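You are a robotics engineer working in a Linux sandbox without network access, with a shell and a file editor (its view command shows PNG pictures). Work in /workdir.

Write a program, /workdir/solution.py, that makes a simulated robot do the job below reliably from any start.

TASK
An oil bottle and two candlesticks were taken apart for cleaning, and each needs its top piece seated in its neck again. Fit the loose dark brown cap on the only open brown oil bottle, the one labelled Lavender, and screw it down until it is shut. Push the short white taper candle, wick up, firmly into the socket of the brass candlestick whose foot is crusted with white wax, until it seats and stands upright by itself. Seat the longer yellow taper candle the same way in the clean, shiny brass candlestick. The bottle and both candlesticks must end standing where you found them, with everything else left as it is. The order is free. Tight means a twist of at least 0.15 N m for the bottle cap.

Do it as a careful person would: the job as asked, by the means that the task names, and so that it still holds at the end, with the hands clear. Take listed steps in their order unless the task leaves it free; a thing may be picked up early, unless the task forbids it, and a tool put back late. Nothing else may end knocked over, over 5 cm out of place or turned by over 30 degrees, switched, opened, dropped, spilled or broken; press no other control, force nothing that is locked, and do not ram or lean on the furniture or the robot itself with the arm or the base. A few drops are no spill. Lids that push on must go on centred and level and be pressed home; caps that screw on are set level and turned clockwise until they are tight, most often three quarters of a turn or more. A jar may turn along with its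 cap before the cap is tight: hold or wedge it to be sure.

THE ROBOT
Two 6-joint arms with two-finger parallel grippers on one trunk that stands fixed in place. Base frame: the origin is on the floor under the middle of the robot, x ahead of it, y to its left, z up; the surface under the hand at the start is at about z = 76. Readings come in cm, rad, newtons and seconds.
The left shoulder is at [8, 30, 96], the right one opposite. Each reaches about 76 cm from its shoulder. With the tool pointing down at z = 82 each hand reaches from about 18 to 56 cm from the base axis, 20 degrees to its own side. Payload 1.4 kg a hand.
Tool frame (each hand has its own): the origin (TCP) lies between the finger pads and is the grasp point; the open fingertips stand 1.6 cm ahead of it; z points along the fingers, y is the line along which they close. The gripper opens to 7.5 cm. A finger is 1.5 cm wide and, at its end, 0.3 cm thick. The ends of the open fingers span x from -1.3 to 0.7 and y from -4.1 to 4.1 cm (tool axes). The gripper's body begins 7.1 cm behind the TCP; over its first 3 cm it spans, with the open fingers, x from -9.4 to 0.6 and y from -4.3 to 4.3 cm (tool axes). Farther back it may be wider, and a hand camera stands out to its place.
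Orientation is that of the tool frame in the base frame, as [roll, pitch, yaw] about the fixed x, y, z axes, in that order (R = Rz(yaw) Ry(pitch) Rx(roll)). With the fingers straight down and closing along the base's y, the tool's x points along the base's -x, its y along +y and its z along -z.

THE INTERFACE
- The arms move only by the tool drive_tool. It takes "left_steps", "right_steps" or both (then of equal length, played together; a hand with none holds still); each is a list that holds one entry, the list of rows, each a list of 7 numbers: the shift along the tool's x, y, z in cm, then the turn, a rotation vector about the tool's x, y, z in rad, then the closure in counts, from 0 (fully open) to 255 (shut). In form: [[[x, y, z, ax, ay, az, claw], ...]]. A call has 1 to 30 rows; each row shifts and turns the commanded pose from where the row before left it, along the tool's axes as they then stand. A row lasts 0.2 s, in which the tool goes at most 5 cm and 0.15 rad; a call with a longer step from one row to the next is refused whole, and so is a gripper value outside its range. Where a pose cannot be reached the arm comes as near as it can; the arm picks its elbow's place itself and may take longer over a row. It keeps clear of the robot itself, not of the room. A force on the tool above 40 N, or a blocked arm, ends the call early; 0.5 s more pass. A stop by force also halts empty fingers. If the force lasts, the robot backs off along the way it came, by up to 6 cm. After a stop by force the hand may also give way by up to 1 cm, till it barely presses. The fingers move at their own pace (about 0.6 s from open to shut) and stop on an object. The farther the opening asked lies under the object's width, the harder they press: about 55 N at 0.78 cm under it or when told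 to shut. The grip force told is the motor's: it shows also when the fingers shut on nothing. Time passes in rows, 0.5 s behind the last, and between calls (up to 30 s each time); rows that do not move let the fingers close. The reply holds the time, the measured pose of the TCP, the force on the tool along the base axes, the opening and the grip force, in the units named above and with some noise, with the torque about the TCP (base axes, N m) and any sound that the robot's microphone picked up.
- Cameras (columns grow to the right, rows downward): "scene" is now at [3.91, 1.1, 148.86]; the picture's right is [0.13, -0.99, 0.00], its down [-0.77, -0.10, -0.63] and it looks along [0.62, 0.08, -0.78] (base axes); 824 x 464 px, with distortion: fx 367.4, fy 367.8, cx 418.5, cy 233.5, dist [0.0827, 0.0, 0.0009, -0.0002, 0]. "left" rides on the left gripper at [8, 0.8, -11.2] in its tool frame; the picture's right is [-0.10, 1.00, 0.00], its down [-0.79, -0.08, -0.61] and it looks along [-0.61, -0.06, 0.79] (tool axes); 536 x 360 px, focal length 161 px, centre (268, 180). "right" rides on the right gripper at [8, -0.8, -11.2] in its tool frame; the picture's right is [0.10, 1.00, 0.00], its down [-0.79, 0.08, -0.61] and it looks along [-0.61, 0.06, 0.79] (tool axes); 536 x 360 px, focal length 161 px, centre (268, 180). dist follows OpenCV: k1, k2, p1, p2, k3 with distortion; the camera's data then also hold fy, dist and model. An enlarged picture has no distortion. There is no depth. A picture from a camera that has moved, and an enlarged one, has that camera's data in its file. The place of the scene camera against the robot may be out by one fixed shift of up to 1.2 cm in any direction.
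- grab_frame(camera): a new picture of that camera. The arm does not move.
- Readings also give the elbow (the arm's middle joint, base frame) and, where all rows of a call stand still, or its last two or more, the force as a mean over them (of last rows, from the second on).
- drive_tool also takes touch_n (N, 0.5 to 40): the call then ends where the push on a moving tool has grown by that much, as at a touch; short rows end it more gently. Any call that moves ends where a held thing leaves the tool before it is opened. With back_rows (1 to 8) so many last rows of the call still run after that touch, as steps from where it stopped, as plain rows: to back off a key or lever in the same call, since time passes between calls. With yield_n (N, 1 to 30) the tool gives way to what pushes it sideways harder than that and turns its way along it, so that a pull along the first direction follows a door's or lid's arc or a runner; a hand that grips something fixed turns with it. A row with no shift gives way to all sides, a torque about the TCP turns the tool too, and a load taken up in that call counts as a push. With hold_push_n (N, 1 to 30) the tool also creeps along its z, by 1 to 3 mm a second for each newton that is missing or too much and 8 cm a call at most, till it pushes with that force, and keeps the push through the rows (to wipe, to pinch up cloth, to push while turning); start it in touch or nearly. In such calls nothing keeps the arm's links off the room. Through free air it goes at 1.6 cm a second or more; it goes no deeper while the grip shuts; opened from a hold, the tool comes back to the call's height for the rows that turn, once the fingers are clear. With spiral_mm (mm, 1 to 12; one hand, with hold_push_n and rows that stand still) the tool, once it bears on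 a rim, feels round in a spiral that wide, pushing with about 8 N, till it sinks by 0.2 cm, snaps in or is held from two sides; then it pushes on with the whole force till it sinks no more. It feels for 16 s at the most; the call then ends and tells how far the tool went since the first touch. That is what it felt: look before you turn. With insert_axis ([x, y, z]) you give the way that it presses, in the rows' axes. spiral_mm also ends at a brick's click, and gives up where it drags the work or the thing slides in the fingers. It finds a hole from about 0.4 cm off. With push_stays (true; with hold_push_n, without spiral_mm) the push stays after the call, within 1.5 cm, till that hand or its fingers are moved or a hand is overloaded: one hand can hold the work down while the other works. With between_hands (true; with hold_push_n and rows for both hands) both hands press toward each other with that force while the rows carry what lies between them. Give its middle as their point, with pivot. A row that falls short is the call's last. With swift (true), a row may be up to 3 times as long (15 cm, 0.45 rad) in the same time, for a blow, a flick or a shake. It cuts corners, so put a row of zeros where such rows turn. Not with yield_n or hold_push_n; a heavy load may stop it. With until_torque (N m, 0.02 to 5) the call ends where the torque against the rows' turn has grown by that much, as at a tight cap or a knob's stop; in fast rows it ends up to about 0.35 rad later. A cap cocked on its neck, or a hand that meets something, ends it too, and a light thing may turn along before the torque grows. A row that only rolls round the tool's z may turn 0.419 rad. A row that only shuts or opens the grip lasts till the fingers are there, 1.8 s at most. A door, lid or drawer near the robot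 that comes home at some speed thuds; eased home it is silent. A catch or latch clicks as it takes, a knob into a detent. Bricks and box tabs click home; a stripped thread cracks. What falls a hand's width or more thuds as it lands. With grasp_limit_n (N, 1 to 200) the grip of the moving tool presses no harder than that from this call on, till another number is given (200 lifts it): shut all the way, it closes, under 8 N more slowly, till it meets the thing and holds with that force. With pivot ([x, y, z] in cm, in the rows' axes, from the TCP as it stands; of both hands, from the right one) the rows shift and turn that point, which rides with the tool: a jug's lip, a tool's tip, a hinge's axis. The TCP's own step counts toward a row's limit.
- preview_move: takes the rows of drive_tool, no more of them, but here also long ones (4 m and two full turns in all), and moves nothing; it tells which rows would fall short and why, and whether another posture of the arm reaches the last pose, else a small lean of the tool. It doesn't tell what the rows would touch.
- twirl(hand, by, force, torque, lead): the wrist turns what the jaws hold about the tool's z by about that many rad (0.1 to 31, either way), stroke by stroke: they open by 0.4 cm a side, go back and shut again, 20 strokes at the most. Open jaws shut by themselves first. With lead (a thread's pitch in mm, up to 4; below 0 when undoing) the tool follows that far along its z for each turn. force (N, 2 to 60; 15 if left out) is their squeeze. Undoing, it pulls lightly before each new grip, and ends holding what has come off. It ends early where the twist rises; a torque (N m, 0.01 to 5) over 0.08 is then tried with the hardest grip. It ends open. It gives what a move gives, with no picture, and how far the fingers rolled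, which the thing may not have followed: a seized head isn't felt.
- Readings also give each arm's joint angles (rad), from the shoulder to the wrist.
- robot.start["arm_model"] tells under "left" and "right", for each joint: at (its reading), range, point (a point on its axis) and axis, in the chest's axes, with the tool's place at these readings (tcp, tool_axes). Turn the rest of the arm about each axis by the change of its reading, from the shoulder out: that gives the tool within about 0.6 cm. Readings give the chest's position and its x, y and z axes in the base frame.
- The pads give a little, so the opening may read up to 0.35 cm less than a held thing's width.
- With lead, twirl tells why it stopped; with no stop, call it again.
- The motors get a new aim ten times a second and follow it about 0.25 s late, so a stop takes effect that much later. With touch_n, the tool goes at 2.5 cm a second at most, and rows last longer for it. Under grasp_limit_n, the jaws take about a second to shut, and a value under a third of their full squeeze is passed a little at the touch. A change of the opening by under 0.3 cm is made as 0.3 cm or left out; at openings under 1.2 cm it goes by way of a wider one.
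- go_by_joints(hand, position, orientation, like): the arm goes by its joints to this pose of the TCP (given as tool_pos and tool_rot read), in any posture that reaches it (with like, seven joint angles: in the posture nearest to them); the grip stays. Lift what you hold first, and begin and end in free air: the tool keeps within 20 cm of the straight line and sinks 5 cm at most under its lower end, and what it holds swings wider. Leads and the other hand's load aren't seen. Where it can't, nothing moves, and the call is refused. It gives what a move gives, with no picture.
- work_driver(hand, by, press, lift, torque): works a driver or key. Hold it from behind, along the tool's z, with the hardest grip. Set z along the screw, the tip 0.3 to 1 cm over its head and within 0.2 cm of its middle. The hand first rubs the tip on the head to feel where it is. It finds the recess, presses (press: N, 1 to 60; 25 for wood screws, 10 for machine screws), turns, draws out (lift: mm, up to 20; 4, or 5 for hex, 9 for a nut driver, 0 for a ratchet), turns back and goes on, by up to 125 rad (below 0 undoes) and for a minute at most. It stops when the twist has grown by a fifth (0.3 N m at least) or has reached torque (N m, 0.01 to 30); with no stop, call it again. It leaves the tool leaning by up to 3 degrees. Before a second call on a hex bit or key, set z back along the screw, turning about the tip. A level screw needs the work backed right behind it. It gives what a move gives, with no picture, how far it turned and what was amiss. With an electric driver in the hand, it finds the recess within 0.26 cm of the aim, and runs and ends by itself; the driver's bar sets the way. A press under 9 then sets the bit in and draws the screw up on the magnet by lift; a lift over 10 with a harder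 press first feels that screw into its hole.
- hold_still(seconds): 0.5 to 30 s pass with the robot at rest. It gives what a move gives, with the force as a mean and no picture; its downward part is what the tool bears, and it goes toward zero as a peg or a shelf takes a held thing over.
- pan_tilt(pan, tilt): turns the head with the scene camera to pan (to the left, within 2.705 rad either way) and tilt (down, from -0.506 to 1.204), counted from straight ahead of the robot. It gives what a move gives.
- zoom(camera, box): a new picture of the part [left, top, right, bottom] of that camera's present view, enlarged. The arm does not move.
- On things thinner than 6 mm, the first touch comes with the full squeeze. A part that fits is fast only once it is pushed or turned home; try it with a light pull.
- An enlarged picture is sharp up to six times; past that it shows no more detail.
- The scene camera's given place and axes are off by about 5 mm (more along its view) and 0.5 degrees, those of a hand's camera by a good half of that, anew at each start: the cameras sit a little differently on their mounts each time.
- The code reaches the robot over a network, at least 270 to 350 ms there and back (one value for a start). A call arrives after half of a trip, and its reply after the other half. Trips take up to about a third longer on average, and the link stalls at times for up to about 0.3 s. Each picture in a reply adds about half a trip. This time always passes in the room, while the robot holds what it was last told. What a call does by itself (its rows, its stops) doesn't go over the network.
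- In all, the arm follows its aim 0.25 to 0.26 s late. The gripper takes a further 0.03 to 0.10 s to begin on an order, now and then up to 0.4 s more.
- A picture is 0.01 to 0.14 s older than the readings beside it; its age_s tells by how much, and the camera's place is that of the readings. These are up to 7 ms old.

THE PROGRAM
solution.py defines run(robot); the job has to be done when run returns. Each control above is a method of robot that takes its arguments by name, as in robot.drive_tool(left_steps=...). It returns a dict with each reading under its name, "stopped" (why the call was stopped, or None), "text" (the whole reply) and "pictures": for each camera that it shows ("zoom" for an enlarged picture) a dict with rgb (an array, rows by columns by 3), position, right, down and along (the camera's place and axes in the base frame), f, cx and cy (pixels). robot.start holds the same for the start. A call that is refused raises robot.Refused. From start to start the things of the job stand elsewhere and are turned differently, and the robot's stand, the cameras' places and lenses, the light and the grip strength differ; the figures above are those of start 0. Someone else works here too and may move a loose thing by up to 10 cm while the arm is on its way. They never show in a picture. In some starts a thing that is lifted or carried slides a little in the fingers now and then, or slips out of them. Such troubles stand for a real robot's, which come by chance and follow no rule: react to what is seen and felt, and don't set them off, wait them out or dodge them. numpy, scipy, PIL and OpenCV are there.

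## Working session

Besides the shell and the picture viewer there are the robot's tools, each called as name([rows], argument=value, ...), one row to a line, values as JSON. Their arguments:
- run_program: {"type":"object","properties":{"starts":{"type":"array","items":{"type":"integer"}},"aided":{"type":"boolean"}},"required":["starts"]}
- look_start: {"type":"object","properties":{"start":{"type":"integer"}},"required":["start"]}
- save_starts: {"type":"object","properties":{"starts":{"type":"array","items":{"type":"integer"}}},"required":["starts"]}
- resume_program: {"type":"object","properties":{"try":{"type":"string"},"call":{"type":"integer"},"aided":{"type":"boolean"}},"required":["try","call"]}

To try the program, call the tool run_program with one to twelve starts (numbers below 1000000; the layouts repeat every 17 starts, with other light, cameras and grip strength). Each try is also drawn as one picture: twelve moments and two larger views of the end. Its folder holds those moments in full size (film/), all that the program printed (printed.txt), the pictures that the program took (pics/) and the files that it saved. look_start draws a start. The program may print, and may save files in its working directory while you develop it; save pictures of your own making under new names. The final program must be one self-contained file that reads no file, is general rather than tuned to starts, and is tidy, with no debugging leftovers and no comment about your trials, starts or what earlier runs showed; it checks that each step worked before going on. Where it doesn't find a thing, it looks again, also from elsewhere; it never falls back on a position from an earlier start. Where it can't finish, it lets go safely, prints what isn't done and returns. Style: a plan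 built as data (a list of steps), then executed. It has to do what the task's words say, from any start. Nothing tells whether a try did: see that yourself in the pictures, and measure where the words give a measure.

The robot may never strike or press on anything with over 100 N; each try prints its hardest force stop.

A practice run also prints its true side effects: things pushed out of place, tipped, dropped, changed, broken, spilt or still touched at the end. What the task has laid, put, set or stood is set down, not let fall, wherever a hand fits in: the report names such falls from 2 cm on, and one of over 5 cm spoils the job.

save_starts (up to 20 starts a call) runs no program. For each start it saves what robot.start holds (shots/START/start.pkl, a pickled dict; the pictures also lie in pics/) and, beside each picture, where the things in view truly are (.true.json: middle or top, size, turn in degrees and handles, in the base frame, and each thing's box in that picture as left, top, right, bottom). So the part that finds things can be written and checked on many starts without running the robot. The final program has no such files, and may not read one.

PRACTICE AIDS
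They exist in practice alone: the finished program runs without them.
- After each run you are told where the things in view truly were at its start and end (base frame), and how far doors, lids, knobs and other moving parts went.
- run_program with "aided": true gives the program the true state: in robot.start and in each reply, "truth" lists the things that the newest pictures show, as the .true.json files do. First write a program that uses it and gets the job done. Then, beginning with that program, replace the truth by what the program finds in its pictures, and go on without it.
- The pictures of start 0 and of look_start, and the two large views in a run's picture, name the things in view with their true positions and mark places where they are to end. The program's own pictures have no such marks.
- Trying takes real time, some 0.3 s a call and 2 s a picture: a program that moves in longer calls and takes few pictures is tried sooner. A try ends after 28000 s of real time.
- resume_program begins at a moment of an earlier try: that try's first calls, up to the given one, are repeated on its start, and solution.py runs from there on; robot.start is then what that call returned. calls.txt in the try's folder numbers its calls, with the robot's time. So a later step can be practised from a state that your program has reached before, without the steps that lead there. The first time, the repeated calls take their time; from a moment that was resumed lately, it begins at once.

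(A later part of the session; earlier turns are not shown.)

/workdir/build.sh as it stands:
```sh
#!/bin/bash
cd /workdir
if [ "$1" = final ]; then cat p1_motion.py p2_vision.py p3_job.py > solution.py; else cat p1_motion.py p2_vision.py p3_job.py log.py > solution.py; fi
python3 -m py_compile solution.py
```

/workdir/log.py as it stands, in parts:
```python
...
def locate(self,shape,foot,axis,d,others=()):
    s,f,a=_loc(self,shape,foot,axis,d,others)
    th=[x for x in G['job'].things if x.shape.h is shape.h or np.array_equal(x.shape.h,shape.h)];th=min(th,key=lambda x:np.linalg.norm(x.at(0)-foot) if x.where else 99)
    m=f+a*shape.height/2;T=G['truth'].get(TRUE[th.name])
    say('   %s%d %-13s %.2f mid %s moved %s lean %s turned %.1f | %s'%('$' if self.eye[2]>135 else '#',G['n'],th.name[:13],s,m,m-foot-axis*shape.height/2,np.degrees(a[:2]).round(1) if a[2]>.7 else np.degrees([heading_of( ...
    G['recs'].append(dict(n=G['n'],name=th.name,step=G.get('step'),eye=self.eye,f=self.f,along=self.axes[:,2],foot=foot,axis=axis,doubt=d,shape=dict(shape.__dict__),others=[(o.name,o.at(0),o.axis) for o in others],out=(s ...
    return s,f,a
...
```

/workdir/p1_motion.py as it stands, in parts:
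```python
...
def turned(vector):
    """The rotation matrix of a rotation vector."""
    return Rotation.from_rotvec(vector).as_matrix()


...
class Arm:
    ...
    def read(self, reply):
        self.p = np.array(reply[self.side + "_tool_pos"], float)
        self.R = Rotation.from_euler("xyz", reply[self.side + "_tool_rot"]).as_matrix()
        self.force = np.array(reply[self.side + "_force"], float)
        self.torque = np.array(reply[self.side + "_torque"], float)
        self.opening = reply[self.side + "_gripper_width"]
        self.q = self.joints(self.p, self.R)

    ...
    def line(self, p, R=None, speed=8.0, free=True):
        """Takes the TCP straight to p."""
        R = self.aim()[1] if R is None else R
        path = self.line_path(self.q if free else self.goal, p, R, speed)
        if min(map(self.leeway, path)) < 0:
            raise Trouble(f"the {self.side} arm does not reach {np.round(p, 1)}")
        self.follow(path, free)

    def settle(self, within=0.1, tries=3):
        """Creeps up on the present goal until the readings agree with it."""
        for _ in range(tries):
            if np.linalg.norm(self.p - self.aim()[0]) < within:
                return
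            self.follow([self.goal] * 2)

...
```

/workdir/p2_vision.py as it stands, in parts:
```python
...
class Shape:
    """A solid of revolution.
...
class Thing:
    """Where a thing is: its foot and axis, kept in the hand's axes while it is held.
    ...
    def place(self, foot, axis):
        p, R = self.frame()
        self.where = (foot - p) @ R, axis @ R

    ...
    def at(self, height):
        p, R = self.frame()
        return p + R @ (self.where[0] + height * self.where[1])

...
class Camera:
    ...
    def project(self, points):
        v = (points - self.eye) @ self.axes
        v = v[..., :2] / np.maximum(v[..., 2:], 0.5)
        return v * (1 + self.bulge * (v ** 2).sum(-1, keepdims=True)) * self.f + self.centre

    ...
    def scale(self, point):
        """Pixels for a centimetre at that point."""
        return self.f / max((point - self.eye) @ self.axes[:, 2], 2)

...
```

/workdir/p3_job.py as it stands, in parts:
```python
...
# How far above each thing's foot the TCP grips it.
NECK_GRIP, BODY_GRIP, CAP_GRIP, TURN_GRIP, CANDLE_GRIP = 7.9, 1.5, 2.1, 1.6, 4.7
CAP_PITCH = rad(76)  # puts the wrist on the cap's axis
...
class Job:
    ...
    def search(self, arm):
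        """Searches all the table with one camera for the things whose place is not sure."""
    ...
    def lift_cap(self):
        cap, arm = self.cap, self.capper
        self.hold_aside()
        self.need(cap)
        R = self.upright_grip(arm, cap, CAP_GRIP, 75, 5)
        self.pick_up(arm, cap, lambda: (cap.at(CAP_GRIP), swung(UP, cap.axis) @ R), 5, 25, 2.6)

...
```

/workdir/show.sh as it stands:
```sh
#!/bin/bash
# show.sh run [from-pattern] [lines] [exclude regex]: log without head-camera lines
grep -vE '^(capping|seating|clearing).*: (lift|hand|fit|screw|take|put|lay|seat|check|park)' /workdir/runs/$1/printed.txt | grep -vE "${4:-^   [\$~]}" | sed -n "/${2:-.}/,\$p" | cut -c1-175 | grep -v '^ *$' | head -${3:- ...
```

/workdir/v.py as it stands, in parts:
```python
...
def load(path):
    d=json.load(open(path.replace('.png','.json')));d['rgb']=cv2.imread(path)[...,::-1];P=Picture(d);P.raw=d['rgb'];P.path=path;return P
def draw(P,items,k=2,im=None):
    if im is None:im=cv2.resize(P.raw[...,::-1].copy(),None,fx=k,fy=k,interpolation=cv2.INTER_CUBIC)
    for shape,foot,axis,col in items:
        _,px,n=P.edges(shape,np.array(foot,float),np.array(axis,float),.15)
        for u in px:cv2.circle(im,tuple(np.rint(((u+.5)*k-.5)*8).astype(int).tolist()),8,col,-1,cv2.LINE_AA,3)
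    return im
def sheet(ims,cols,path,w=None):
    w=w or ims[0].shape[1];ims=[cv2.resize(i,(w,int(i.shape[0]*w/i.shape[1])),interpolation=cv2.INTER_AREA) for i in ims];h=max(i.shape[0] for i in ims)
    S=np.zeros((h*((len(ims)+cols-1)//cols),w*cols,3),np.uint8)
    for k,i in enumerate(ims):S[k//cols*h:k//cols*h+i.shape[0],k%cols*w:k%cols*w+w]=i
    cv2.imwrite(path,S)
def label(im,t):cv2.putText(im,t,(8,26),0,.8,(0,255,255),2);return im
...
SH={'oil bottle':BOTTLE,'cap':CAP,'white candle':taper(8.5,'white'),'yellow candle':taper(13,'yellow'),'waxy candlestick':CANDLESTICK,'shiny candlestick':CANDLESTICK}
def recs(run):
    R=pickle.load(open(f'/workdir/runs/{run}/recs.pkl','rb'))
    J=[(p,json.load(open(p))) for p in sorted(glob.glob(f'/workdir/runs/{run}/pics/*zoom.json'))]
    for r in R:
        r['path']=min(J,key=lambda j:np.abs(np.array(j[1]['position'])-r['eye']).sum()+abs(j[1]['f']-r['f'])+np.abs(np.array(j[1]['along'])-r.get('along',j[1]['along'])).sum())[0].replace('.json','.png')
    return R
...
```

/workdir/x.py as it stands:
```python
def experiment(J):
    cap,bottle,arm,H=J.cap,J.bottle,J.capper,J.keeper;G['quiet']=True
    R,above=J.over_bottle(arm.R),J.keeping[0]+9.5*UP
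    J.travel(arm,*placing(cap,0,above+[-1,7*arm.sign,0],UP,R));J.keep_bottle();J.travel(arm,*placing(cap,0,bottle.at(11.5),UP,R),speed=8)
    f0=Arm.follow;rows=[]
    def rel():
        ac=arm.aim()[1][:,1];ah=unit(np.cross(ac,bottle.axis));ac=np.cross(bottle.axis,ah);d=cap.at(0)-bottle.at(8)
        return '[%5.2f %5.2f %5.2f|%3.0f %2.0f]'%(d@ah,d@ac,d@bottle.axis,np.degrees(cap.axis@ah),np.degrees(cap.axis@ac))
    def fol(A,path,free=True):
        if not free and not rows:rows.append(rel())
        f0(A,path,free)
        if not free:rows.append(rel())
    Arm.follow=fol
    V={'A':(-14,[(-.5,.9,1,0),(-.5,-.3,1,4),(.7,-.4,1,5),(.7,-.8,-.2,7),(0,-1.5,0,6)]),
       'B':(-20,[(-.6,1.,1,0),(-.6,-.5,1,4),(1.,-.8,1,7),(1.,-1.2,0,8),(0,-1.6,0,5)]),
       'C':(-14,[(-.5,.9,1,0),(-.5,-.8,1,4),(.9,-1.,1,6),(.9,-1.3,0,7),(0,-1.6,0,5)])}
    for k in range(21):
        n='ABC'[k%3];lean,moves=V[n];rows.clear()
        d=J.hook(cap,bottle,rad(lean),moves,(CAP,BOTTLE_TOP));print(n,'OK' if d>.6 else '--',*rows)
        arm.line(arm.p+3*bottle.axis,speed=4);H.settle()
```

resume_program(try="023_start0", call=39, aided=true)

```text
start 0: the program ran to its end; ended at 150 s after 33 calls; force stops 0; side effects: lavender oil was pushed out of place; lavender oil is still touched; lavender oil/cap is still touched; picture: runs/026_start0/film.png
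truly, at the start (base frame, cm): lavender oil bottle middle [42.3, 12.9, 80.0], turned 140.0 degrees; white taper candle middle [40.7, 35.0, 77.0], turned -90.0 degrees; waxy candlestick socket top [56.0, 27.0, 89.6], turned -89.0 degrees; yellow taper candle middle [38.5, -16.0, 77.0], turned -90.0 degrees; brass candlestick socket top [56.0, -8.0, 89.6], turned -97.0 degrees; bottle cap middle [39.0, 18.0, 77.1], turned -90.0 degrees; waxy candlestick middle [56.0, 27.0, 83.9], turned -90.0 degrees; trust card middle [62.0, -32.6, 76.9], its own corners [[54.8, -27.9, 76.8], [55.0, -37.5, 76.8], [69.2, -37.3, 76.9], [69.0, -27.6, 76.9]], 100% lying open; moss card middle [62.0, -32.5, 76.8], its own corners [[54.8, -27.8, 76.8], [55.0, -37.5, 76.8], [69.2, -37.2, 76.8], [69.0, -27.5, 76.8]], 100% lying open; frost card middle [62.0, -32.5, 76.3], its own corners [[54.8, -27.7, 76.2], [55.0, -37.4, 76.2], [69.2, -37.2, 76.2], [69.0, -27.5, 76.2]], 100% lying open; brass candlestick middle [56.0, -8.0, 83.9], turned -90.0 degrees; marbled listen card middle [62.5, -46.5, 76.1], its own corners [[54.9, -42.4, 76.0], [55.9, -52.1, 76.0], [70.1, -50.6, 76.0], [69.1, -40.9, 76.0]], 100% lying open; shelter card middle [61.4, 51.1, 76.2], its own corners [[54.0, 55.5, 76.1], [54.6, 45.8, 76.1], [68.8, 46.7, 76.1], [68.2, 56.4, 76.1]], 100% lying open; purple stone middle [62.5, 51.0, 77.0], turned 145.0 degrees; marbled begin card middle [61.4, 5.9, 76.1], its own corners [[55.5, 12.1, 76.0], [53.4, 2.6, 76.0], [67.3, -0.4, 76.0], [69.3, 9.1, 76.1]], 100% lying open; marbled breathe card middle [64.4, 7.3, 76.0], its own corners [[56.7, 11.1, 76.0], [58.1, 1.5, 76.0], [72.1, 3.5, 76.0], [70.7, 13.1, 76.0]], 100% lying open
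truly, at the end (base frame, cm): lavender oil bottle middle [33.3, 18.3, 95.5], turned 140.0 degrees; white taper candle middle [40.7, 35.0, 77.0], turned -90.0 degrees; waxy candlestick socket top [56.0, 27.0, 89.6], turned -89.0 degrees; yellow taper candle middle [38.5, -16.0, 77.0], turned -90.0 degrees; brass candlestick socket top [56.0, -8.0, 89.6], turned -97.0 degrees; bottle cap middle [32.9, 18.0, 99.4], turned -102.0 degrees; waxy candlestick middle [56.0, 27.0, 83.9], turned -90.0 degrees; marbled begin card middle [61.4, 5.9, 76.1], its own corners [[55.5, 12.1, 76.0], [53.4, 2.6, 76.0], [67.3, -0.4, 76.0], [69.3, 9.1, 76.1]], 100% lying open; brass candlestick middle [56.0, -8.0, 83.9], turned -90.0 degrees; marbled breathe card middle [64.4, 7.3, 76.0], its own corners [[56.7, 11.1, 76.0], [58.1, 1.5, 76.0], [72.1, 3.5, 76.0], [70.7, 13.1, 76.0]], 100% lying open; hive card middle [74.6, 18.1, 76.8], its own corners [[66.4, 20.7, 77.1], [69.2, 11.5, 76.3], [82.8, 15.6, 76.4], [80.0, 24.8, 77.1]], 100% lying open
truly, parts that move: lighter trigger slides from 0 (shut) to 9 (open) mm: -0 at the start, -0 to -0 on the way, -0 at the end
                                                                                                                                                                                                                                                                                                                                                                                                                                                                                                                                                                                                                                                                                                                                                                                                                                                                                                                                                                                                                                                                                                                                                                                                                                                                        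                                                                                                                                                                                                                                                                                                                                                                                                                                                                                                                                                                                                                                                                                                                                                                                                                                                                                                                                                                                                                                                                                                                                                                                                                                                                                                                          .
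```

```bash
cd /workdir && ./show.sh 026_start0 . 45 | sort | cut -c1-170
```

```text
                                                                          ~~~~~~~~~~^^^^^^^^^^^^
    if DEV.get('exp'):exec(open('/workdir/'+DEV['exp']).read(),globals());experiment(Job(robot))
    r=f(self,*a,**k);post(self,r,*a,**k);return r
    raise Trouble(f"the {thing.name} is not seen where it was")
    self.eyes.find(picture, piece, in_hand, part=parts[0])
    ~~~~~~~~~~~~~~^^^^^^^^^^^^^^^^^^^^^^^^^^^^^^^^^^^^^^^^
  File "<string>", line 19, in experiment
  File "solution.py", line 1347, in g
  File "solution.py", line 1396, in run
  File "solution.py", line 662, in find
  File "solution.py", line 990, in hook
.                                                                                                                                                                         
<run_path>.Trouble: the cap is not seen where it was
A OK [-0.49  0.06  0.86|-14  0] [-0.44 -0.13 -0.01|-14 -0] [ 0.06  0.03 -0.35|-13 -0] [ 0.03  0.03 -0.59|  3 -0] [-0.01  0.09 -1.20| -0 -0]
B OK [-0.61 -0.05  1.04|-20 -0] [-0.55 -0.06 -0.32|-20 -0] [-0.02 -0.02 -0.32|-19 -1] [ 0.33 -0.04 -1.04|  0 -0] [ 0.23  0.13 -1.43| -0 -1]
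Traceback (most recent call last):
calls 72 pics 6
```

```bash
cd /workdir && python3 - <<'EOF'
s=open('x.py').read()
s=s.replace("(0,-1.5,0,6)]","(0,-1.,0,4)]").replace("(1.,-1.2,0,8),(0,-1.6,0,5)","(.8,-.9,.1,8),(0,-1.,0,4)").replace("(.9,-1.3,0,7),(0,-1.6,0,5)","(.8,-1.,.1,7),(0,-1.,0,4)").replace("d>.6","d>.45")
s=s.replace("        arm.line(arm.p+3*bottle.axis,speed=4);H.settle()","""        arm.line(arm.p+3*bottle.axis,speed=4)
        if (cap.at(0)-bottle.at(8))[2]<.7:
            print('stuck',rel());arm.line(arm.p,turned(.5*bottle.axis)@arm.R);arm.line(arm.p+bottle.axis,turned(-.5*bottle.axis)@arm.R)
        H.settle()""")
open('x.py','w').write(s)
EOF
```

```text
(no output)
```

resume_program(try="023_start0", call=39, aided=true)

```text
start 0: the program ran to its end; ended at 430 s after 199 calls; force stops 0; side effects: lavender oil is still touched; lavender oil/cap is still touched; picture: runs/027_start0/film.png
truly, at the start (base frame, cm): lavender oil bottle middle [42.3, 12.9, 80.0], turned 140.0 degrees; white taper candle middle [40.7, 35.0, 77.0], turned -90.0 degrees; waxy candlestick socket top [56.0, 27.0, 89.6], turned -89.0 degrees; yellow taper candle middle [38.5, -16.0, 77.0], turned -90.0 degrees; brass candlestick socket top [56.0, -8.0, 89.6], turned -97.0 degrees; bottle cap middle [39.0, 18.0, 77.1], turned -90.0 degrees; waxy candlestick middle [56.0, 27.0, 83.9], turned -90.0 degrees; trust card middle [62.0, -32.6, 76.9], its own corners [[54.8, -27.9, 76.8], [55.0, -37.5, 76.8], [69.2, -37.3, 76.9], [69.0, -27.6, 76.9]], 100% lying open; moss card middle [62.0, -32.5, 76.8], its own corners [[54.8, -27.8, 76.8], [55.0, -37.5, 76.8], [69.2, -37.2, 76.8], [69.0, -27.5, 76.8]], 100% lying open; frost card middle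 [62.0, -32.5, 76.3], its own corners [[54.8, -27.7, 76.2], [55.0, -37.4, 76.2], [69.2, -37.2, 76.2], [69.0, -27.5, 76.2]], 100% lying open; brass candlestick middle [56.0, -8.0, 83.9], turned -90.0 degrees; marbled listen card middle [62.5, -46.5, 76.1], its own corners [[54.9, -42.4, 76.0], [55.9, -52.1, 76.0], [70.1, -50.6, 76.0], [69.1, -40.9, 76.0]], 100% lying open; shelter card middle [61.4, 51.1, 76.2], its own corners [[54.0, 55.5, 76.1], [54.6, 45.8, 76.1], [68.8, 46.7, 76.1], [68.2, 56.4, 76.1]], 100% lying open; purple stone middle [62.5, 51.0, 77.0], turned 145.0 degrees; marbled begin card middle [61.4, 5.9, 76.1], its own corners [[55.5, 12.1, 76.0], [53.4, 2.6, 76.0], [67.3, -0.4, 76.0], [69.3, 9.1, 76.1]], 100% lying open; marbled breathe card middle [64.4, 7.3, 76.0], its own corners [[56.7, 11.1, 76.0], [58.1, 1.5, 76.0], [72.1, 3.5, 76.0], [70.7, 13.1, 76.0]], 100% lying open
truly, at the end (base frame, cm): lavender oil bottle middle [34.8, 16.8, 90.8], turned 137.0 degrees; white taper candle middle [40.7, 35.0, 77.0], turned -90.0 degrees; waxy candlestick socket top [56.0, 27.0, 89.6], turned -89.0 degrees; yellow taper candle middle [38.5, -16.0, 77.0], turned -90.0 degrees; brass candlestick socket top [56.0, -8.0, 89.6], turned -97.0 degrees; bottle cap middle [33.5, 17.6, 97.0], turned -107.0 degrees; waxy candlestick middle [56.0, 27.0, 83.9], turned -90.0 degrees; marbled begin card middle [61.4, 5.9, 76.1], its own corners [[55.5, 12.1, 76.0], [53.4, 2.6, 76.0], [67.3, -0.4, 76.0], [69.3, 9.1, 76.1]], 100% lying open; marbled breathe card middle [64.4, 7.3, 76.0], its own corners [[56.7, 11.1, 76.0], [58.1, 1.5, 76.0], [72.1, 3.5, 76.0], [70.7, 13.1, 76.0]], 100% lying open; brass candlestick middle [56.0, -8.0, 83.9], turned -90.0 degrees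; hive card middle [74.6, 18.1, 76.8], its own corners [[66.4, 20.7, 77.1], [69.2, 11.5, 76.3], [82.8, 15.6, 76.4], [80.0, 24.8, 77.1]], 100% lying open; summit card middle [75.9, 17.3, 76.6], its own corners [[69.9, 23.5, 77.2], [72.3, 9.5, 76.1], [81.9, 11.2, 76.1], [79.4, 25.2, 77.1]], 100% lying open; morning card middle [77.0, 15.1, 76.1], its own corners [[69.1, 18.6, 76.0], [70.9, 9.0, 76.1], [84.8, 11.6, 76.0], [83.1, 21.1, 76.0]], 100% lying open
truly, parts that move: lighter trigger slides from 0 (shut) to 9 (open) mm: -0 at the start, -0 to -0 on the way, -0 at the end
                                                                                                                                                                                                                                                                                                                                                                                                                                                                                                                                                                                                                                                                                                                                                                                                                                                                                                                                                                                                                                                                                                                                                                                                                                                                                                                                                                                                                                                                                                                                                                                                                                                                                                                                                                                                                                                                                   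                                                                                                                                                                                                                                                                                                                                                                                                                                                                                                                                                                                                                                                                                                               .
```

```bash
cd /workdir && ./show.sh 027_start0 . 45 | grep -E '^[ABCs]|Trouble:' | sort | cut -c1-170
```

```text
<run_path>.Trouble: the cap is not seen where it was
A OK [-0.45 -0.00  0.77|-14  0] [-0.49 -0.06 -0.03|-14 -0] [ 0.11 -0.07 -0.05|-13 -0] [ 0.12 -0.11 -0.50|  3 -0] [-0.03  0.01 -0.61| -0 -0]
A OK [-0.47 -0.04  0.85|-14  0] [-0.50  0.00 -0.12|-14 -0] [ 0.10 -0.01 -0.41|-13 -0] [ 0.10  0.02 -0.65|  4 -1] [-0.00  0.09 -0.91|  0 -0]
A OK [-0.53  0.06  0.84|-14 -0] [-0.50  0.08 -0.16|-14 -0] [ 0.48  0.03 -0.43|-13 -0] [ 0.42 -0.00 -0.73|  3 -0] [ 0.35  0.05 -0.87| -1  0]
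A OK [-0.53  0.07  0.86|-14 -0] [-0.45 -0.06 -0.04|-14 -0] [ 0.18  0.01 -0.35|-13 -1] [ 0.14 -0.06 -0.62|  3  0] [ 0.05 -0.04 -0.85| -0 -0]
A OK [-0.59  0.01  0.93|-14 -0] [-0.49  0.01 -0.13|-14 -0] [ 0.17 -0.07 -0.36|-13 -1] [ 0.14 -0.08 -0.57|  4 -0] [ 0.02  0.01 -0.75| -0 -0]
A OK [-0.59 -0.05  0.81|-14 -0] [-0.34 -0.07  0.01|-14 -1] [ 0.08  0.00 -0.36|-13 -1] [ 0.07 -0.02 -0.64|  4 -1] [-0.05  0.09 -0.97|  0  0]
B OK [-0.57 -0.06  1.04|-20 -0] [-0.54  0.06 -0.23|-20 -1] [ 0.20  0.01 -0.40|-19 -1] [ 0.20 -0.03 -0.53| -2 -1] [ 0.11  0.02 -0.53| -0 -1]
B OK [-0.61  0.04  0.99|-20 -1] [-0.57 -0.03 -0.40|-19 -1] [ 0.07  0.01 -0.36|-19 -1] [ 0.44 -0.02 -0.50| -2 -1] [ 0.30  0.00 -0.49| -1 -1]
B OK [-0.61  0.07  1.03|-20 -1] [-0.56  0.10 -0.32|-19 -1] [-0.06 -0.04 -0.31|-19 -1] [ 0.29 -0.05 -0.79| -2  0] [ 0.19 -0.05 -0.82| -0 -0]
B OK [-0.61 -0.08  0.90|-19  0] [-0.48 -0.01 -0.15|-20 -1] [ 0.22 -0.03 -0.47|-19 -1] [ 0.24 -0.05 -0.62| -2 -0] [ 0.08 -0.09 -0.69| -1 -1]
B OK [-0.64 -0.08  0.99|-20 -1] [-0.56 -0.00 -0.37|-20 -1] [ 0.13  0.01 -0.39|-19 -1] [ 0.43 -0.03 -0.60| -2 -1] [ 0.29 -0.01 -0.60| -1 -1]
C -- [-0.47  0.06  0.83|-14 -0] [-0.45  0.01 -0.19|-14 -1] [ 0.23  0.06 -0.61|-13 -1] [ 0.23  0.08 -0.44| -1 -1] [ 0.04  0.16 -0.44| -1 -1]
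C OK [-0.47  0.01  0.79|-14 -0] [-0.33 -0.05 -0.08|-14 -1] [ 0.08 -0.02 -0.54|-13 -1] [ 0.11 -0.06 -0.66| -0 -1] [-0.11  0.09 -0.80|  0 -1]
C OK [-0.51 -0.05  0.82|-14 -0] [-0.42 -0.01 -0.27|-14 -1] [ 0.14 -0.01 -0.34|-13 -2] [ 0.41 -0.02 -0.41| -1 -1] [ 0.19  0.10 -0.46| -0 -1]
C OK [-0.54  0.05  0.90|-14 -0] [-0.40 -0.15 -0.15|-15 -1] [ 0.19  0.01 -0.57|-13 -1] [ 0.23 -0.01 -0.75| -1 -1] [ 0.04  0.05 -0.69| -0 -1]
C OK [-0.61 -0.02  0.77|-14  0] [-0.39  0.04 -0.13|-14 -1] [ 0.16  0.07 -0.59|-13 -1] [ 0.17  0.01 -0.78| -1 -1] [ 0.02  0.14 -0.81| -0 -1]
```

```bash
cd /workdir && sed -i 's/CANDLE_GRIP = 7.9, 1.5, 2.1, 1.6, 4.7/CANDLE_GRIP = 7.9, 1.5, 1.95, 1.6, 4.7/; s/swung(UP, cap.axis) @ R), 5, 25, 2.6)/swung(UP, cap.axis) @ R), 5, 45, 2.6)/' p3_job.py && echo '{"stop":true}' > dev.json && ./build.sh
cat > sum.sh <<'EOF'
#!/bin/bash
# sum.sh NNN : short summary of each start of a run
for d in /workdir/runs/$1_start*; do echo "== $(basename $d)"; python3 - $d <<'PY'
import sys,re
L=open(sys.argv[1]+'/printed.txt').read().split('\n');out=[];sc={};step=''
for l in L:
    if l.startswith('--'):step=l.split()[1]
    m=re.match(r'   #\d+ (.{13}) ([\d.-]+)',l)
    if m:k=step[:6]+'/'+m[1].split()[0][:3]+m[1].split()[-1][:4];sc[k]=min(sc.get(k,9),float(m[2]))
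    elif 'hook depth' in l:out.append('hook '+l.split()[2])
    elif 'stroke twist' in l:out.append('tw '+l.split()[2])
    elif 'cap height' in l:out.append('h '+l.split()[2])
    elif l.startswith(('   !','TROUBLE','Not done','All done','calls','Traceback')) or re.match(r'\w*Error',l) or (re.match(r'(capping|seating|clearing)',l) and not re.search(r': (lift|hand|fit|screw|take|put|lay|seat|check|park)',l)):out.append('<'+step+'> '+l.strip()[:110])
print('; '.join(out));print('low:',{k:v for k,v in sc.items() if v<.5})
PY
done
EOF
chmod +x sum.sh
```

```text
(no output)
```

run_program(starts=[7,4], aided=true)

```text
start 7: the program ran to its end; ended at 326 s after 172 calls; force stops 0; side effects: none; picture: runs/028_start7/film.png
truly, at the start (base frame, cm): lavender oil bottle middle [60.1, 8.3, 80.0], turned -8.0 degrees; white taper candle middle [50.7, 30.0, 77.0], turned -90.0 degrees; waxy candlestick socket top [66.0, 22.0, 89.6], turned -89.0 degrees; yellow taper candle middle [48.5, -21.0, 77.0], turned -90.0 degrees; brass candlestick socket top [66.0, -13.0, 89.6], turned -97.0 degrees; bottle cap middle [49.0, 13.0, 77.1], turned -90.0 degrees; waxy candlestick middle [66.0, 22.0, 83.9], turned -90.0 degrees; brass candlestick middle [66.0, -13.0, 83.9], turned -90.0 degrees; trust card middle [72.0, -37.6, 76.9], its own corners [[64.8, -32.9, 76.8], [65.0, -42.5, 76.8], [79.2, -42.3, 76.9], [79.0, -32.6, 76.9]], 100% lying open; shelter card middle [71.4, 46.1, 76.2], its own corners [[64.0, 50.5, 76.1], [64.6, 40.8, 76.1], [78.8, 41.7, 76.1], [78.2, 51.4, 76.1]], 100% lying open; purple stone middle [72.5, 46.0, 77.0], turned 145.0 degrees; marbled listen card middle [72.5, -51.5, 76.1], its own corners [[64.9, -47.4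, 76.0], [65.9, -57.1, 76.0], [80.1, -55.6, 76.0], [79.1, -45.9, 76.0]], 100% lying open; marbled begin card middle [71.4, 0.9, 76.1], its own corners [[65.5, 7.1, 76.0], [63.4, -2.4, 76.0], [77.3, -5.4, 76.0], [79.3, 4.1, 76.1]], 100% lying open
truly, at the end (base frame, cm): lavender oil bottle middle [59.5, 8.4, 80.0], turned -8.0 degrees; white taper candle middle [66.1, 22.0, 93.8], turned 79.0 degrees; waxy candlestick socket top [66.1, 22.0, 89.6], turned -89.0 degrees; yellow taper candle middle [48.5, -21.0, 77.0], turned -90.0 degrees; brass candlestick socket top [66.0, -13.0, 89.6], turned -97.0 degrees
                                                                                                                                                                                                                                                                                                                                                                                                                                                                                                                                                                                                                                                                                                                                                                                                                                                                                                                                                                                                                                                                                                                                                                                                                                                                                                                                                                                                                                                                                                                                                                                                                                                                                                                                                                                                                                            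                                                                                                                                                                                                                                                                                                                                                                                                                                                                                                                                                                                                                                                                                                                                                      .

start 4: the program ran to its end; ended at 331 s after 176 calls; force stops 0; side effects: none; picture: runs/028_start4/film.png
truly, at the start (base frame, cm): lavender oil bottle middle [42.8, 1.6, 80.0], turned -8.0 degrees; white taper candle middle [40.7, 30.0, 77.0], turned -90.0 degrees; waxy candlestick socket top [56.0, 22.0, 89.6], turned -89.0 degrees; yellow taper candle middle [38.5, -21.0, 77.0], turned -90.0 degrees; brass candlestick socket top [56.0, -13.0, 89.6], turned -97.0 degrees; bottle cap middle [39.0, 13.0, 77.1], turned -90.0 degrees; waxy candlestick middle [56.0, 22.0, 83.9], turned -90.0 degrees; brass candlestick middle [56.0, -13.0, 83.9], turned -90.0 degrees; trust card middle [62.0, -37.6, 76.9], its own corners [[54.8, -32.9, 76.8], [55.0, -42.5, 76.8], [69.2, -42.3, 76.9], [69.0, -32.6, 76.9]], 100% lying open; moss card middle [62.0, -37.5, 76.8], its own corners [[54.8, -32.8, 76.8], [55.0, -42.5, 76.8], [69.2, -42.2, 76.8], [69.0, -32.5, 76.8]], 100% lying open; shelter card middle [61.4, 46.1, 76.2],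 its own corners [[54.0, 50.5, 76.1], [54.6, 40.8, 76.1], [68.8, 41.7, 76.1], [68.2, 51.4, 76.1]], 100% lying open; marbled listen card middle [62.5, -51.5, 76.1], its own corners [[54.9, -47.4, 76.0], [55.9, -57.1, 76.0], [70.1, -55.6, 76.0], [69.1, -45.9, 76.0]], 100% lying open; marbled begin card middle [61.4, 0.9, 76.1], its own corners [[55.5, 7.1, 76.0], [53.4, -2.4, 76.0], [67.3, -5.4, 76.0], [69.3, 4.1, 76.1]], 100% lying open; candle lighter middle [75.7, -36.2, 76.9], turned -90.0 degrees; marbled breathe card middle [64.4, 2.3, 76.0], its own corners [[56.7, 6.1, 76.0], [58.1, -3.5, 76.0], [72.1, -1.5, 76.0], [70.7, 8.1, 76.0]], 100% lying open; jasper chip middle [76.6, 24.7, 76.3], turned -70.0 degrees
truly, at the end (base frame, cm): lavender oil bottle middle [42.5, 1.9, 80.0], turned -8.0 degrees; white taper candle middle [56.0, 22.0, 93.8], turned 78.0 degrees; waxy candlestick socket top [56.0, 22.0, 89.6], turned -88.0 degrees; yellow taper candle middle [38.5, -21.0, 77.0], turned -90.0 degrees; brass candlestick socket top [56.0, -13.0, 89.6], turned -97.0 degrees; renewal card middle [61.9, 59.9, 76.2], its own corners [[55.2, 65.3, 76.1], [54.5, 55.6, 76.1], [68.6, 54.5, 76.1], [69.4, 64.2, 76.1]], 100% lying open; shelter card middle [61.4, 46.1, 76.2], its own corners [[54.0, 50.5, 76.1], [54.6, 40.8, 76.1], [68.8, 41.7, 76.1], [68.2, 51.4, 76.1]], 100% lying open; roots card middle [61.4, 46.0, 76.0], its own corners [[53.9, 50.3, 76.0], [54.7, 40.6, 76.0], [68.9, 41.7, 76.0], [68.1, 51.4, 76.0]], 100% lying open; rain card middle [61.5, 45.9, 76.1], its own corners [[54.1, 50.3, 76.1], [54.7, 40.6, 76.1], [68.9, 41.6, 76.1], [68.2, 51.3, 76.1]], 100% lying open; pink stone middle [63.0, 60.0, 77.0], turned -74.0 degrees; purple stone middle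 [62.5, 46.0, 77.0], turned 145.0 degrees; marbled listen card middle [62.5, -51.5, 76.1], its own corners [[54.9, -47.4, 76.0], [55.9, -57.1, 76.0], [70.1, -55.6, 76.0], [69.1, -45.9, 76.0]], 100% lying open
                                                                                                                                                                                                                                                                                                                                                                                                                                                                                                                                                                                                                                                                                                                                                                                                                                                                                                                                                                                                                                                                                                                                                                                                                                                                                                                                                                                                                                                                                                                                                                                                                                                                                                                                                                                                                                                                                                                                                                                                                                                                                                                                                                                                                                                                               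                                                                                                                                                                                                                                                                                                                   .
```

```bash
cd /workdir && ./sum.sh 028
```

```text
== 028_start4
hook 1.10; h 6.76; tw 0.04; tw 0.04; tw 0.37; h 6.39; h 6.63; h 6.62; hook 0.07; hook 1.25; <check_candle> TROUBLE the waxy candlestick is not seen where it was; <check_candle> calls 176 pics 43
low: {'seat_c/whicand': 0.49}
== 028_start7
hook 0.10; hook 1.32; h 6.69; tw 0.04; tw 0.03; tw 0.39; h 6.34; h 6.41; h 6.39; hook 1.44; <check_candle> TROUBLE the waxy candlestick is not seen where it was; <check_candle> calls 172 pics 43
low: {}
```

```bash
cd /workdir && python3 -c "
from v import *
ims=[]
for run in ('028_start4','028_start7'):
    R=[r for r in recs(run) if r['step'].startswith('check')]
    for n in sorted({r['n'] for r in R}):
        rs=[r for r in R if r['n']==n];P=load(rs[0]['path'])
        im=draw(P,[(SH[r['name']],r['out'][1],r['out'][2],(0,255,0)) for r in rs])
        ims.append(label(im[:,450:-450].copy(),' '.join('%.2f'%r['out'][0] for r in rs)))
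sheet(ims,4,'view/a.png',450)
"; ./show.sh 028_start4 take_back 50 '^   ~x'
```

```text
-- take_back call 95 t 181.8
   #98 cap           0.71 mid [35.1  16.56 93.47] moved [ 0.04  0.15 -0.13] lean [0.3 0.1] turned 0.8 | [34.6, 16.5, 93.9] y-178 t3
   #100 cap           0.71 mid [35.18 16.49 93.56] moved [ 0.07 -0.06  0.08] lean [-0.2  0.6] turned 0.8 | [34.6, 16.5, 93.9] y-178 t3
   #102 cap           0.69 mid [35.17 16.48 93.55] moved [-0.   -0.01 -0.  ] lean [-0.4  0.5] turned 0.2 | [34.6, 16.5, 93.9] y-178 t3
   #102 oil bottle    0.65 mid [35.19 16.37 89.82] moved [ 0.06 -0.08 -0.29] lean [1.2 1. ] turned 0.3 | [34.6, 16.3, 90.4] y3 t3
   cap height 6.63
   grip left [35.13 16.67 94.13] 2.52
-- put_back call 107 t 204.3
   #109 cap           0.65 mid [43.06  1.61 86.05] moved [-0.09 -0.16  0.02] lean [-1.2 -3. ] turned 0.8 | [42.4, 1.7, 86.2] y171 t1
   #109 oil bottle    0.65 mid [43.11  1.72 82.33] moved [ 0.06 -0.05  0.03] lean [ 0.7 -2.2] turned 0.2 | [42.5, 1.8, 82.7] y-7 t1
   cap height 6.62
   ~contact left [43.16  2.09 83.98] off [-0.19  0.02  0.15] [42.4, 1.7, 83.6] y171 t1 [42.5, 1.8, 80.0] y-8 t1
   ~contact left [43.16  2.09 83.96] off [-0.19  0.02  0.53] [42.4, 1.7, 83.5] y171 t1 [42.5, 1.8, 80.0] y-8 t1
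-- check_bottle call 113 t 215.5
   $117 oil bottle    0.66 mid [42.49  1.71 79.68] moved [-0.64 -0.15 -0.  ] lean [ 0.8 -1.9] turned 0.2 | [42.5, 1.9, 80.0] y-8 t0
   $117 cap           0.71 mid [42.61  1.78 83.25] moved [0.08 0.14 0.07] lean [0.3 0.1] turned 0.3 | [42.5, 1.9, 83.5] y171 t0
   $120 oil bottle    0.46 mid [42.49  1.72 79.68] moved [0.01 0.   0.  ] lean [ 0.9 -1.6] turned 0.2 | [42.5, 1.9, 80.0] y-8 t0
   $121 white candle  0.86 mid [40.45 29.96 77.05] moved [ 0. -0.  0.] lean [-179.6   -0.1] turned 0.1 | [40.7, 30.0, 77.0] y-90 t91
   $122 yellow candle 0.73 mid [ 38.32 -21.13  77.05] moved [ 0.01 -0.    0.  ] lean [-179.9   -0.2] turned 0.1 | [38.5, -21.0, 77.0] y-90 t91
   $123 waxy candlest 0.69 mid [55.94 22.02 83.9 ] moved [0.01 0.01 0.  ] lean [-0.1 -0.2] turned 0.1 | [56.0, 22.0, 83.9] y-90 t0
   $124 shiny candles 0.68 mid [ 55.97 -13.11  83.9 ] moved [-0.   -0.01  0.  ] lean [-0.   0.2] turned 0.1 | [56.0, -13.0, 83.9] y-90 t0
-- turn_candle call 124 t 224.7
   #127 white candle  0.81 mid [40.68 29.8  76.72] moved [ 0.23 -0.16 -0.33] lean [176.7   1.1] turned 3.9 | [40.7, 30.0, 77.0] y-90 t91
   #129 white candle  0.80 mid [40.88 29.72 76.73] moved [ 0.2  -0.08  0.01] lean [176.5   1.8] turned 0.7 | [40.7, 30.0, 77.0] y-90 t91
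   grip left [40.63 30.   77.62] 1.83
   ~contact left [39.02 30.27 77.53] off [-0.08  0.04  0.32] [38.8, 30.2, 77.0] y178 t91 [56.0, 22.0, 83.9] y-90 t0
-- lift_candle call 136 t 254.4
   #140 white candle  0.78 mid [38.42 29.83 76.63] moved [-0.3  -0.18 -0.03] lean [84.8 -1.2] turned 1.0 | [38.8, 30.2, 77.0] y178 t91
   #142 white candle  0.82 mid [38.71 29.67 76.57] moved [ 0.29 -0.16 -0.05] lean [84.4 -2.5] turned 1.4 | [38.8, 30.2, 77.0] y178 t91
   grip left [38.55 30.19 77.6 ] 1.8
-- seat_candle call 145 t 274.1
   #148 white candle  0.49 mid [56.04 21.98 97.21] moved [-0.19 -0.04 -0.5 ] lean [12.7 -1.9] turned 0.4 | [55.4, 22.0, 98.4] y80 t10
   #148 waxy candlest 0.72 mid [56.55 22.64 83.23] moved [ 0.61  0.62 -0.67] lean [ 1.7 -2.7] turned 3.1 | [56.0, 22.0, 83.9] y-90 t0
   #150 white candle  0.66 mid [57.29 21.61 96.1 ] moved [ 0.13 -0.06  0.43] lean [14.1 -4.2] turned 0.2 | [56.5, 21.9, 96.8] y79 t11
   #150 waxy candlest 0.68 mid [56.57 22.4  83.27] moved [ 0.03 -0.24  0.04] lean [ 1.7 -3.1] turned 0.4 | [56.0, 22.0, 83.9] y-90 t0
   ~contact left [56.88 21.9  96.22] off [ 0.29 -0.21  0.61] [56.9, 21.6, 96.2] y79 t10 [56.0, 22.0, 83.9] y-90 t0
   ~contact left [57.6  21.82 96.14] off [ 0.32 -0.18  0.65] [57.6, 21.4, 96.1] y79 t9 [56.0, 22.0, 83.9] y-90 t0
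   ~contact left [56.49 22.   95.88] off [ 0.27 -0.2   0.81] [56.5, 21.6, 96.1] y78 t3 [56.0, 22.0, 83.9] y-90 t0
   ~contact left [56.4  21.99 95.84] off [ 0.44 -0.27  1.16] [56.5, 21.6, 96.1] y78 t4 [56.0, 22.0, 83.9] y-90 t0
   hook depth 0.07 [56.5, 21.6, 96.1] y78 t4 [56.0, 22.0, 83.9] y-90 t0
   #160 white candle  0.50 mid [57.38 21.53 97.4 ] moved [-0.1   0.03 -0.25] lean [12.8 -4.4] turned 0.6 | [56.7, 21.7, 98.3] y80 t11
   #160 waxy candlest 0.79 mid [56.41 22.56 83.32] moved [-0.17  0.15  0.05] lean [ 1.9 -3.2] turned 0.3 | [56.0, 22.0, 83.9] y-90 t0
   #162 white candle  0.62 mid [57.38 21.78 96.25] moved [0.1  0.   0.25] lean [13.5 -5.1] turned 0.3 | [56.6, 21.8, 96.9] y80 t12
   #162 waxy candlest 0.71 mid [56.49 22.69 83.29] moved [ 0.08  0.13 -0.03] lean [ 1.9 -3.1] turned 0.2 | [56.0, 22.0, 83.9] y-90 t0
   ~contact left [56.77 22.21 95.92] off [ 0.19 -0.15  0.28] [56.8, 21.9, 95.8] y79 t11 [56.0, 22.0, 83.9] y-90 t0
   ~contact left [57.04 22.2  95.61] off [-0.23 -0.06  0.1 ] [57.1, 21.9, 95.5] y79 t12 [56.1, 22.0, 84.0] y-90 t1
   ~contact left [56.03 22.34 94.91] off [-0.17 -0.11 -0.19] [56.1, 22.0, 95.0] y79 t1 [56.0, 22.0, 83.9] y-90 t0
   ~contact left [55.89 22.4  94.76] off [-0.05 -0.11  0.05] [56.0, 22.0, 94.9] y79 t0 [56.0, 22.0, 83.9] y-90 t0
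   hook depth 1.25 [56.0, 22.0, 94.9] y79 t0 [56.0, 22.0, 83.9] y-90 t0
   ~contact left [55.91 22.4  93.67] off [ 0.01 -0.18  0.05] [56.0, 22.0, 93.9] y78 t0 [56.0, 22.0, 83.9] y-90 t0
```

View /workdir/view/a.png

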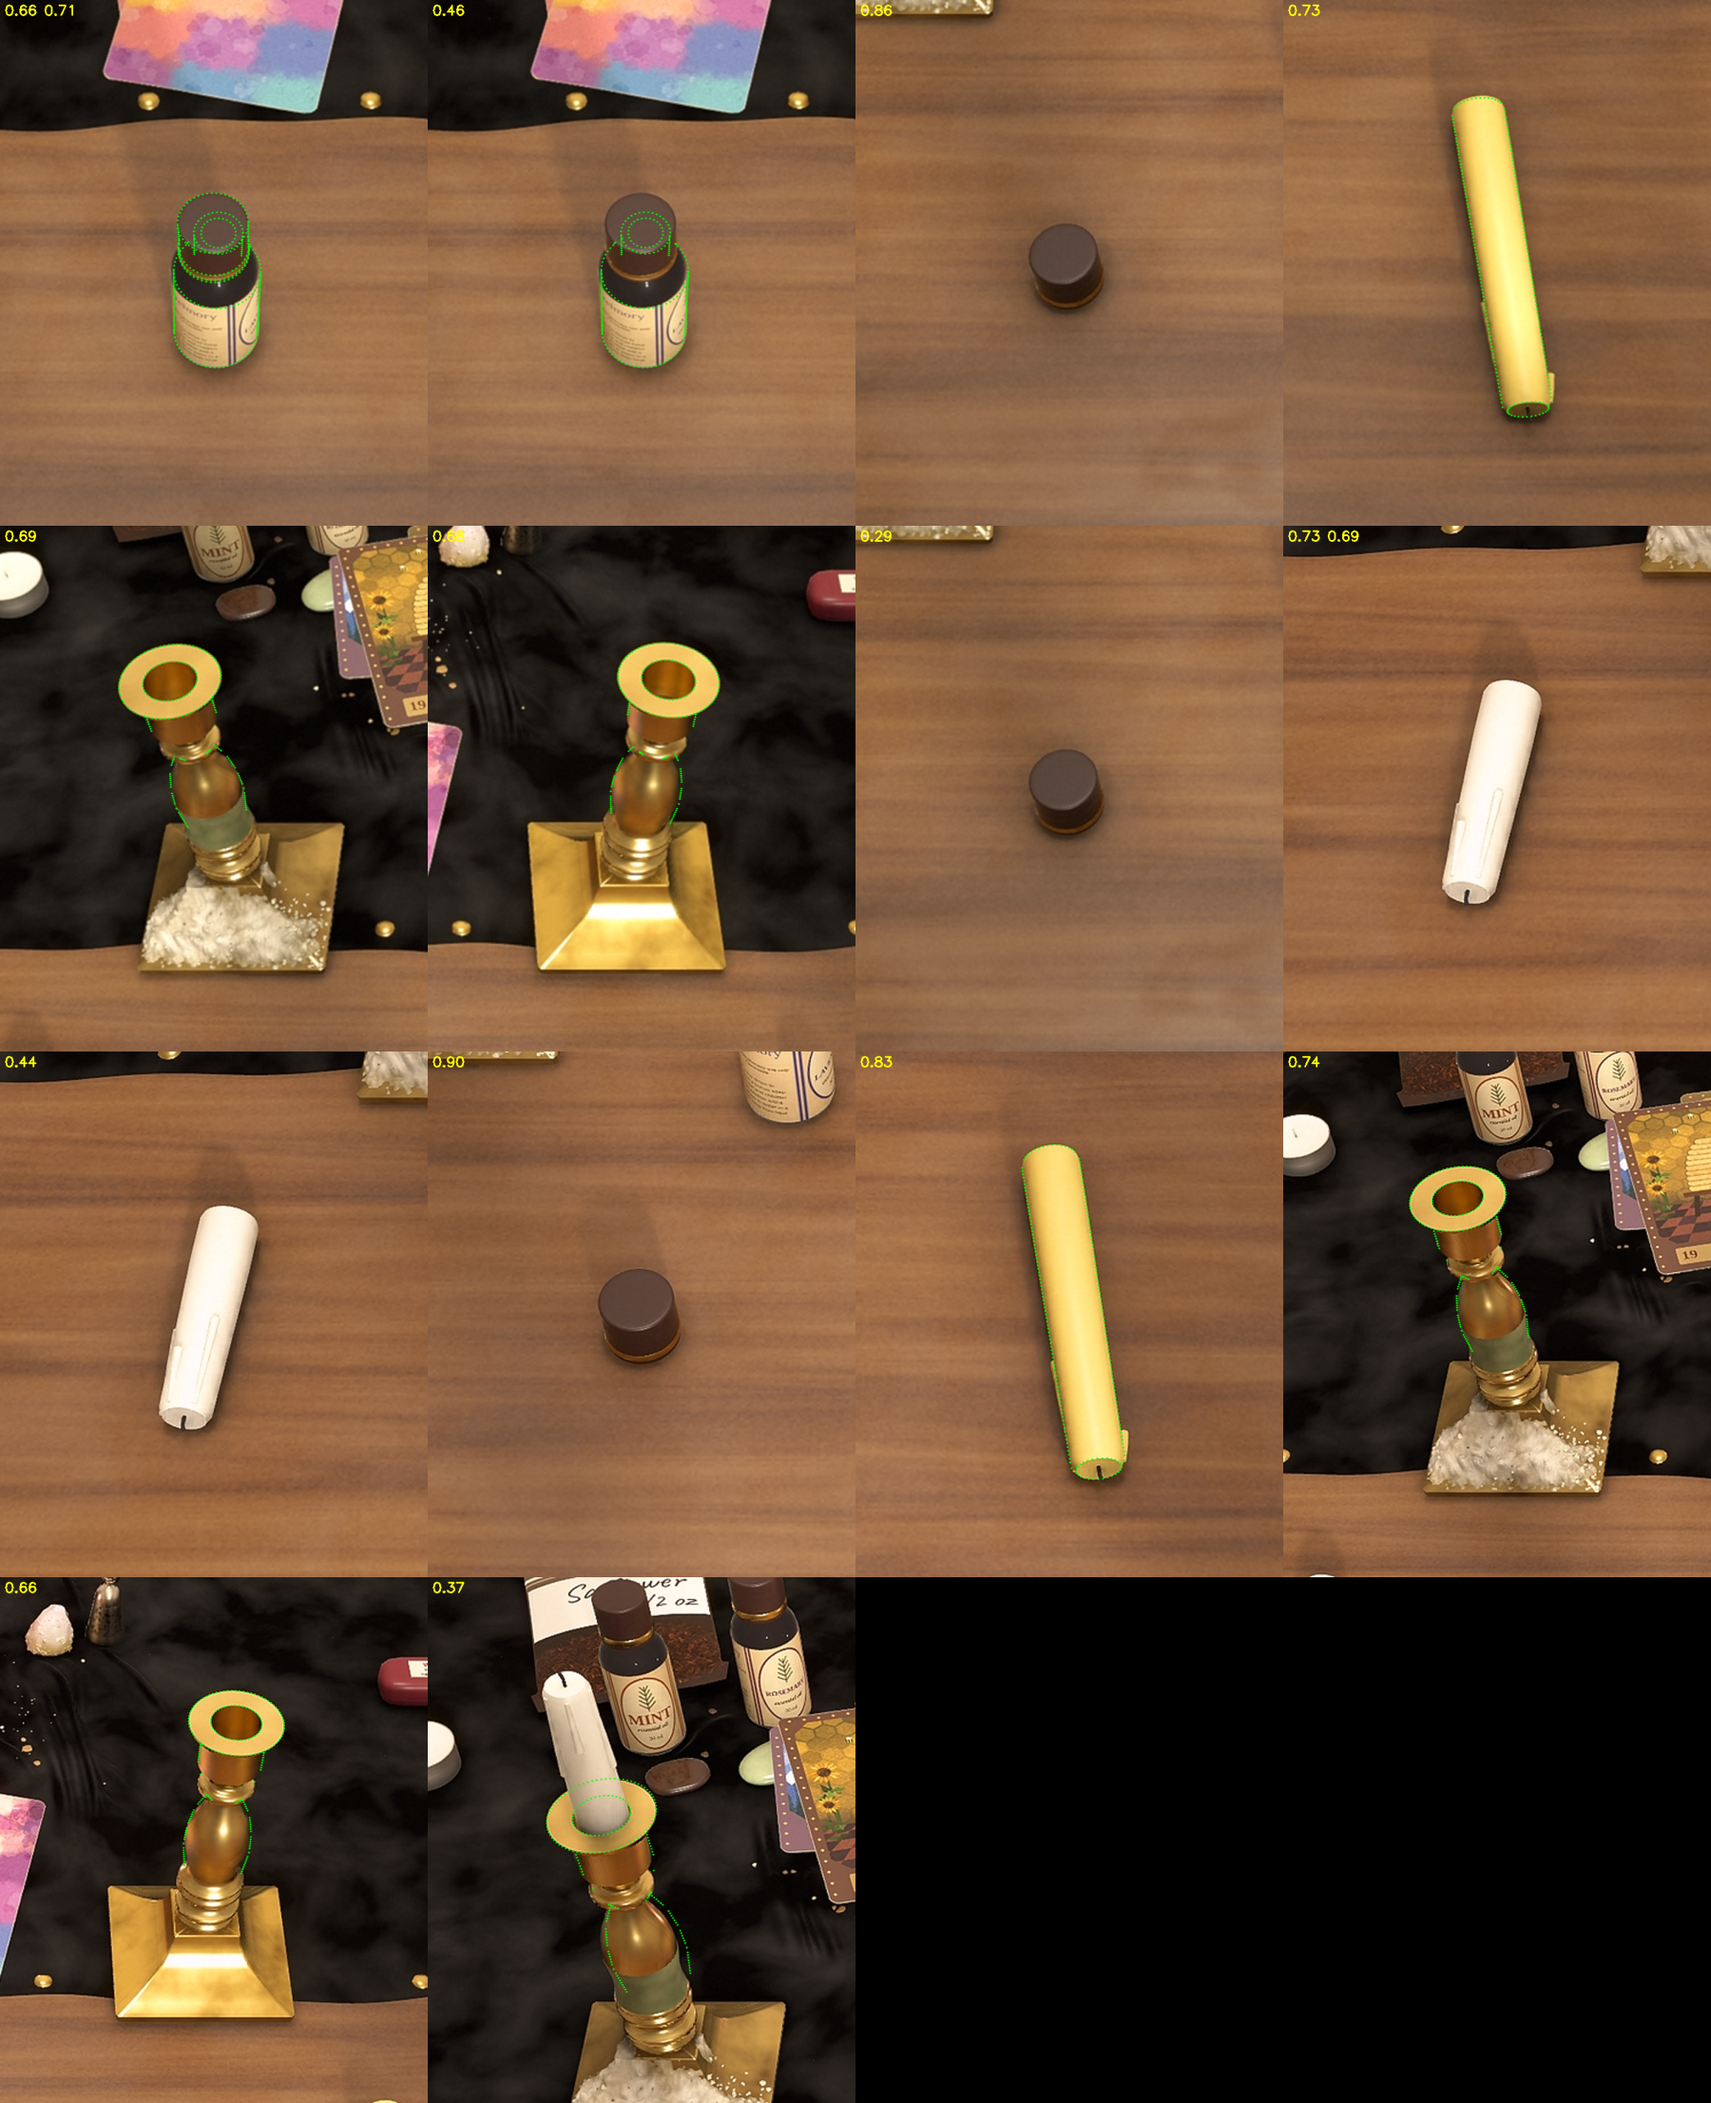

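```bash
cd /workdir && python3 - <<'EOF'
s=open('log.py').read()
s=s.replace("along=self.axes[:,2],","centre=self.centre,")
open('log.py','w').write(s)
s=open('v.py').read()
s=s.replace("np.abs(np.array(j[1]['along'])-r.get('along',j[1]['along'])).sum()","(abs(j[1]['cx']-r['centre'][0])+abs(j[1]['cy']-r['centre'][1]) if 'centre' in r else 0)")
s+='''
def shp(r):
    s=Shape.__new__(Shape);s.__dict__.update(r['shape']);return s
def oth(r):
    out=[]
    for n,f,a in r['others']:t=Thing(n,SH[n]);t.place(f,a);out.append(t)
    return out
def crop(P,r,im,k=2,m=2.5,lo=0,hi=None,size=300):
    s,f,a=r['out'];hi=hi or SH[r['name']].height;px=P.project(np.array([f+lo*a,f+hi*a]))*k;c=px.mean(0);h=np.abs(px[0]-px[1]).max()/2+m*P.scale(f)*k
    M=np.array([[size/2/h,0,size/2-c[0]*size/2/h],[0,size/2/h,size/2-c[1]*size/2/h]]);return cv2.warpAffine(im,M,(size,size),flags=cv2.INTER_AREA)
'''
open('v.py','w').write(s)
EOF
python3 -c "
from v import *
ims=[]
for run in ('028_start4','028_start7'):
    for r in recs(run):
        if r['step']=='seat_candle' and r['name']=='white candle':
            P=load(r['path']);im=draw(P,[(shp(r),r['out'][1],r['out'][2],(0,255,0))])
            ims.append(label(crop(P,r,im,hi=2,m=1.8),'#%d %.2f'%(r['n'],r['out'][0])))
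sheet(ims,6,'view/a.png',300)
"
```

```text
(no output)
```

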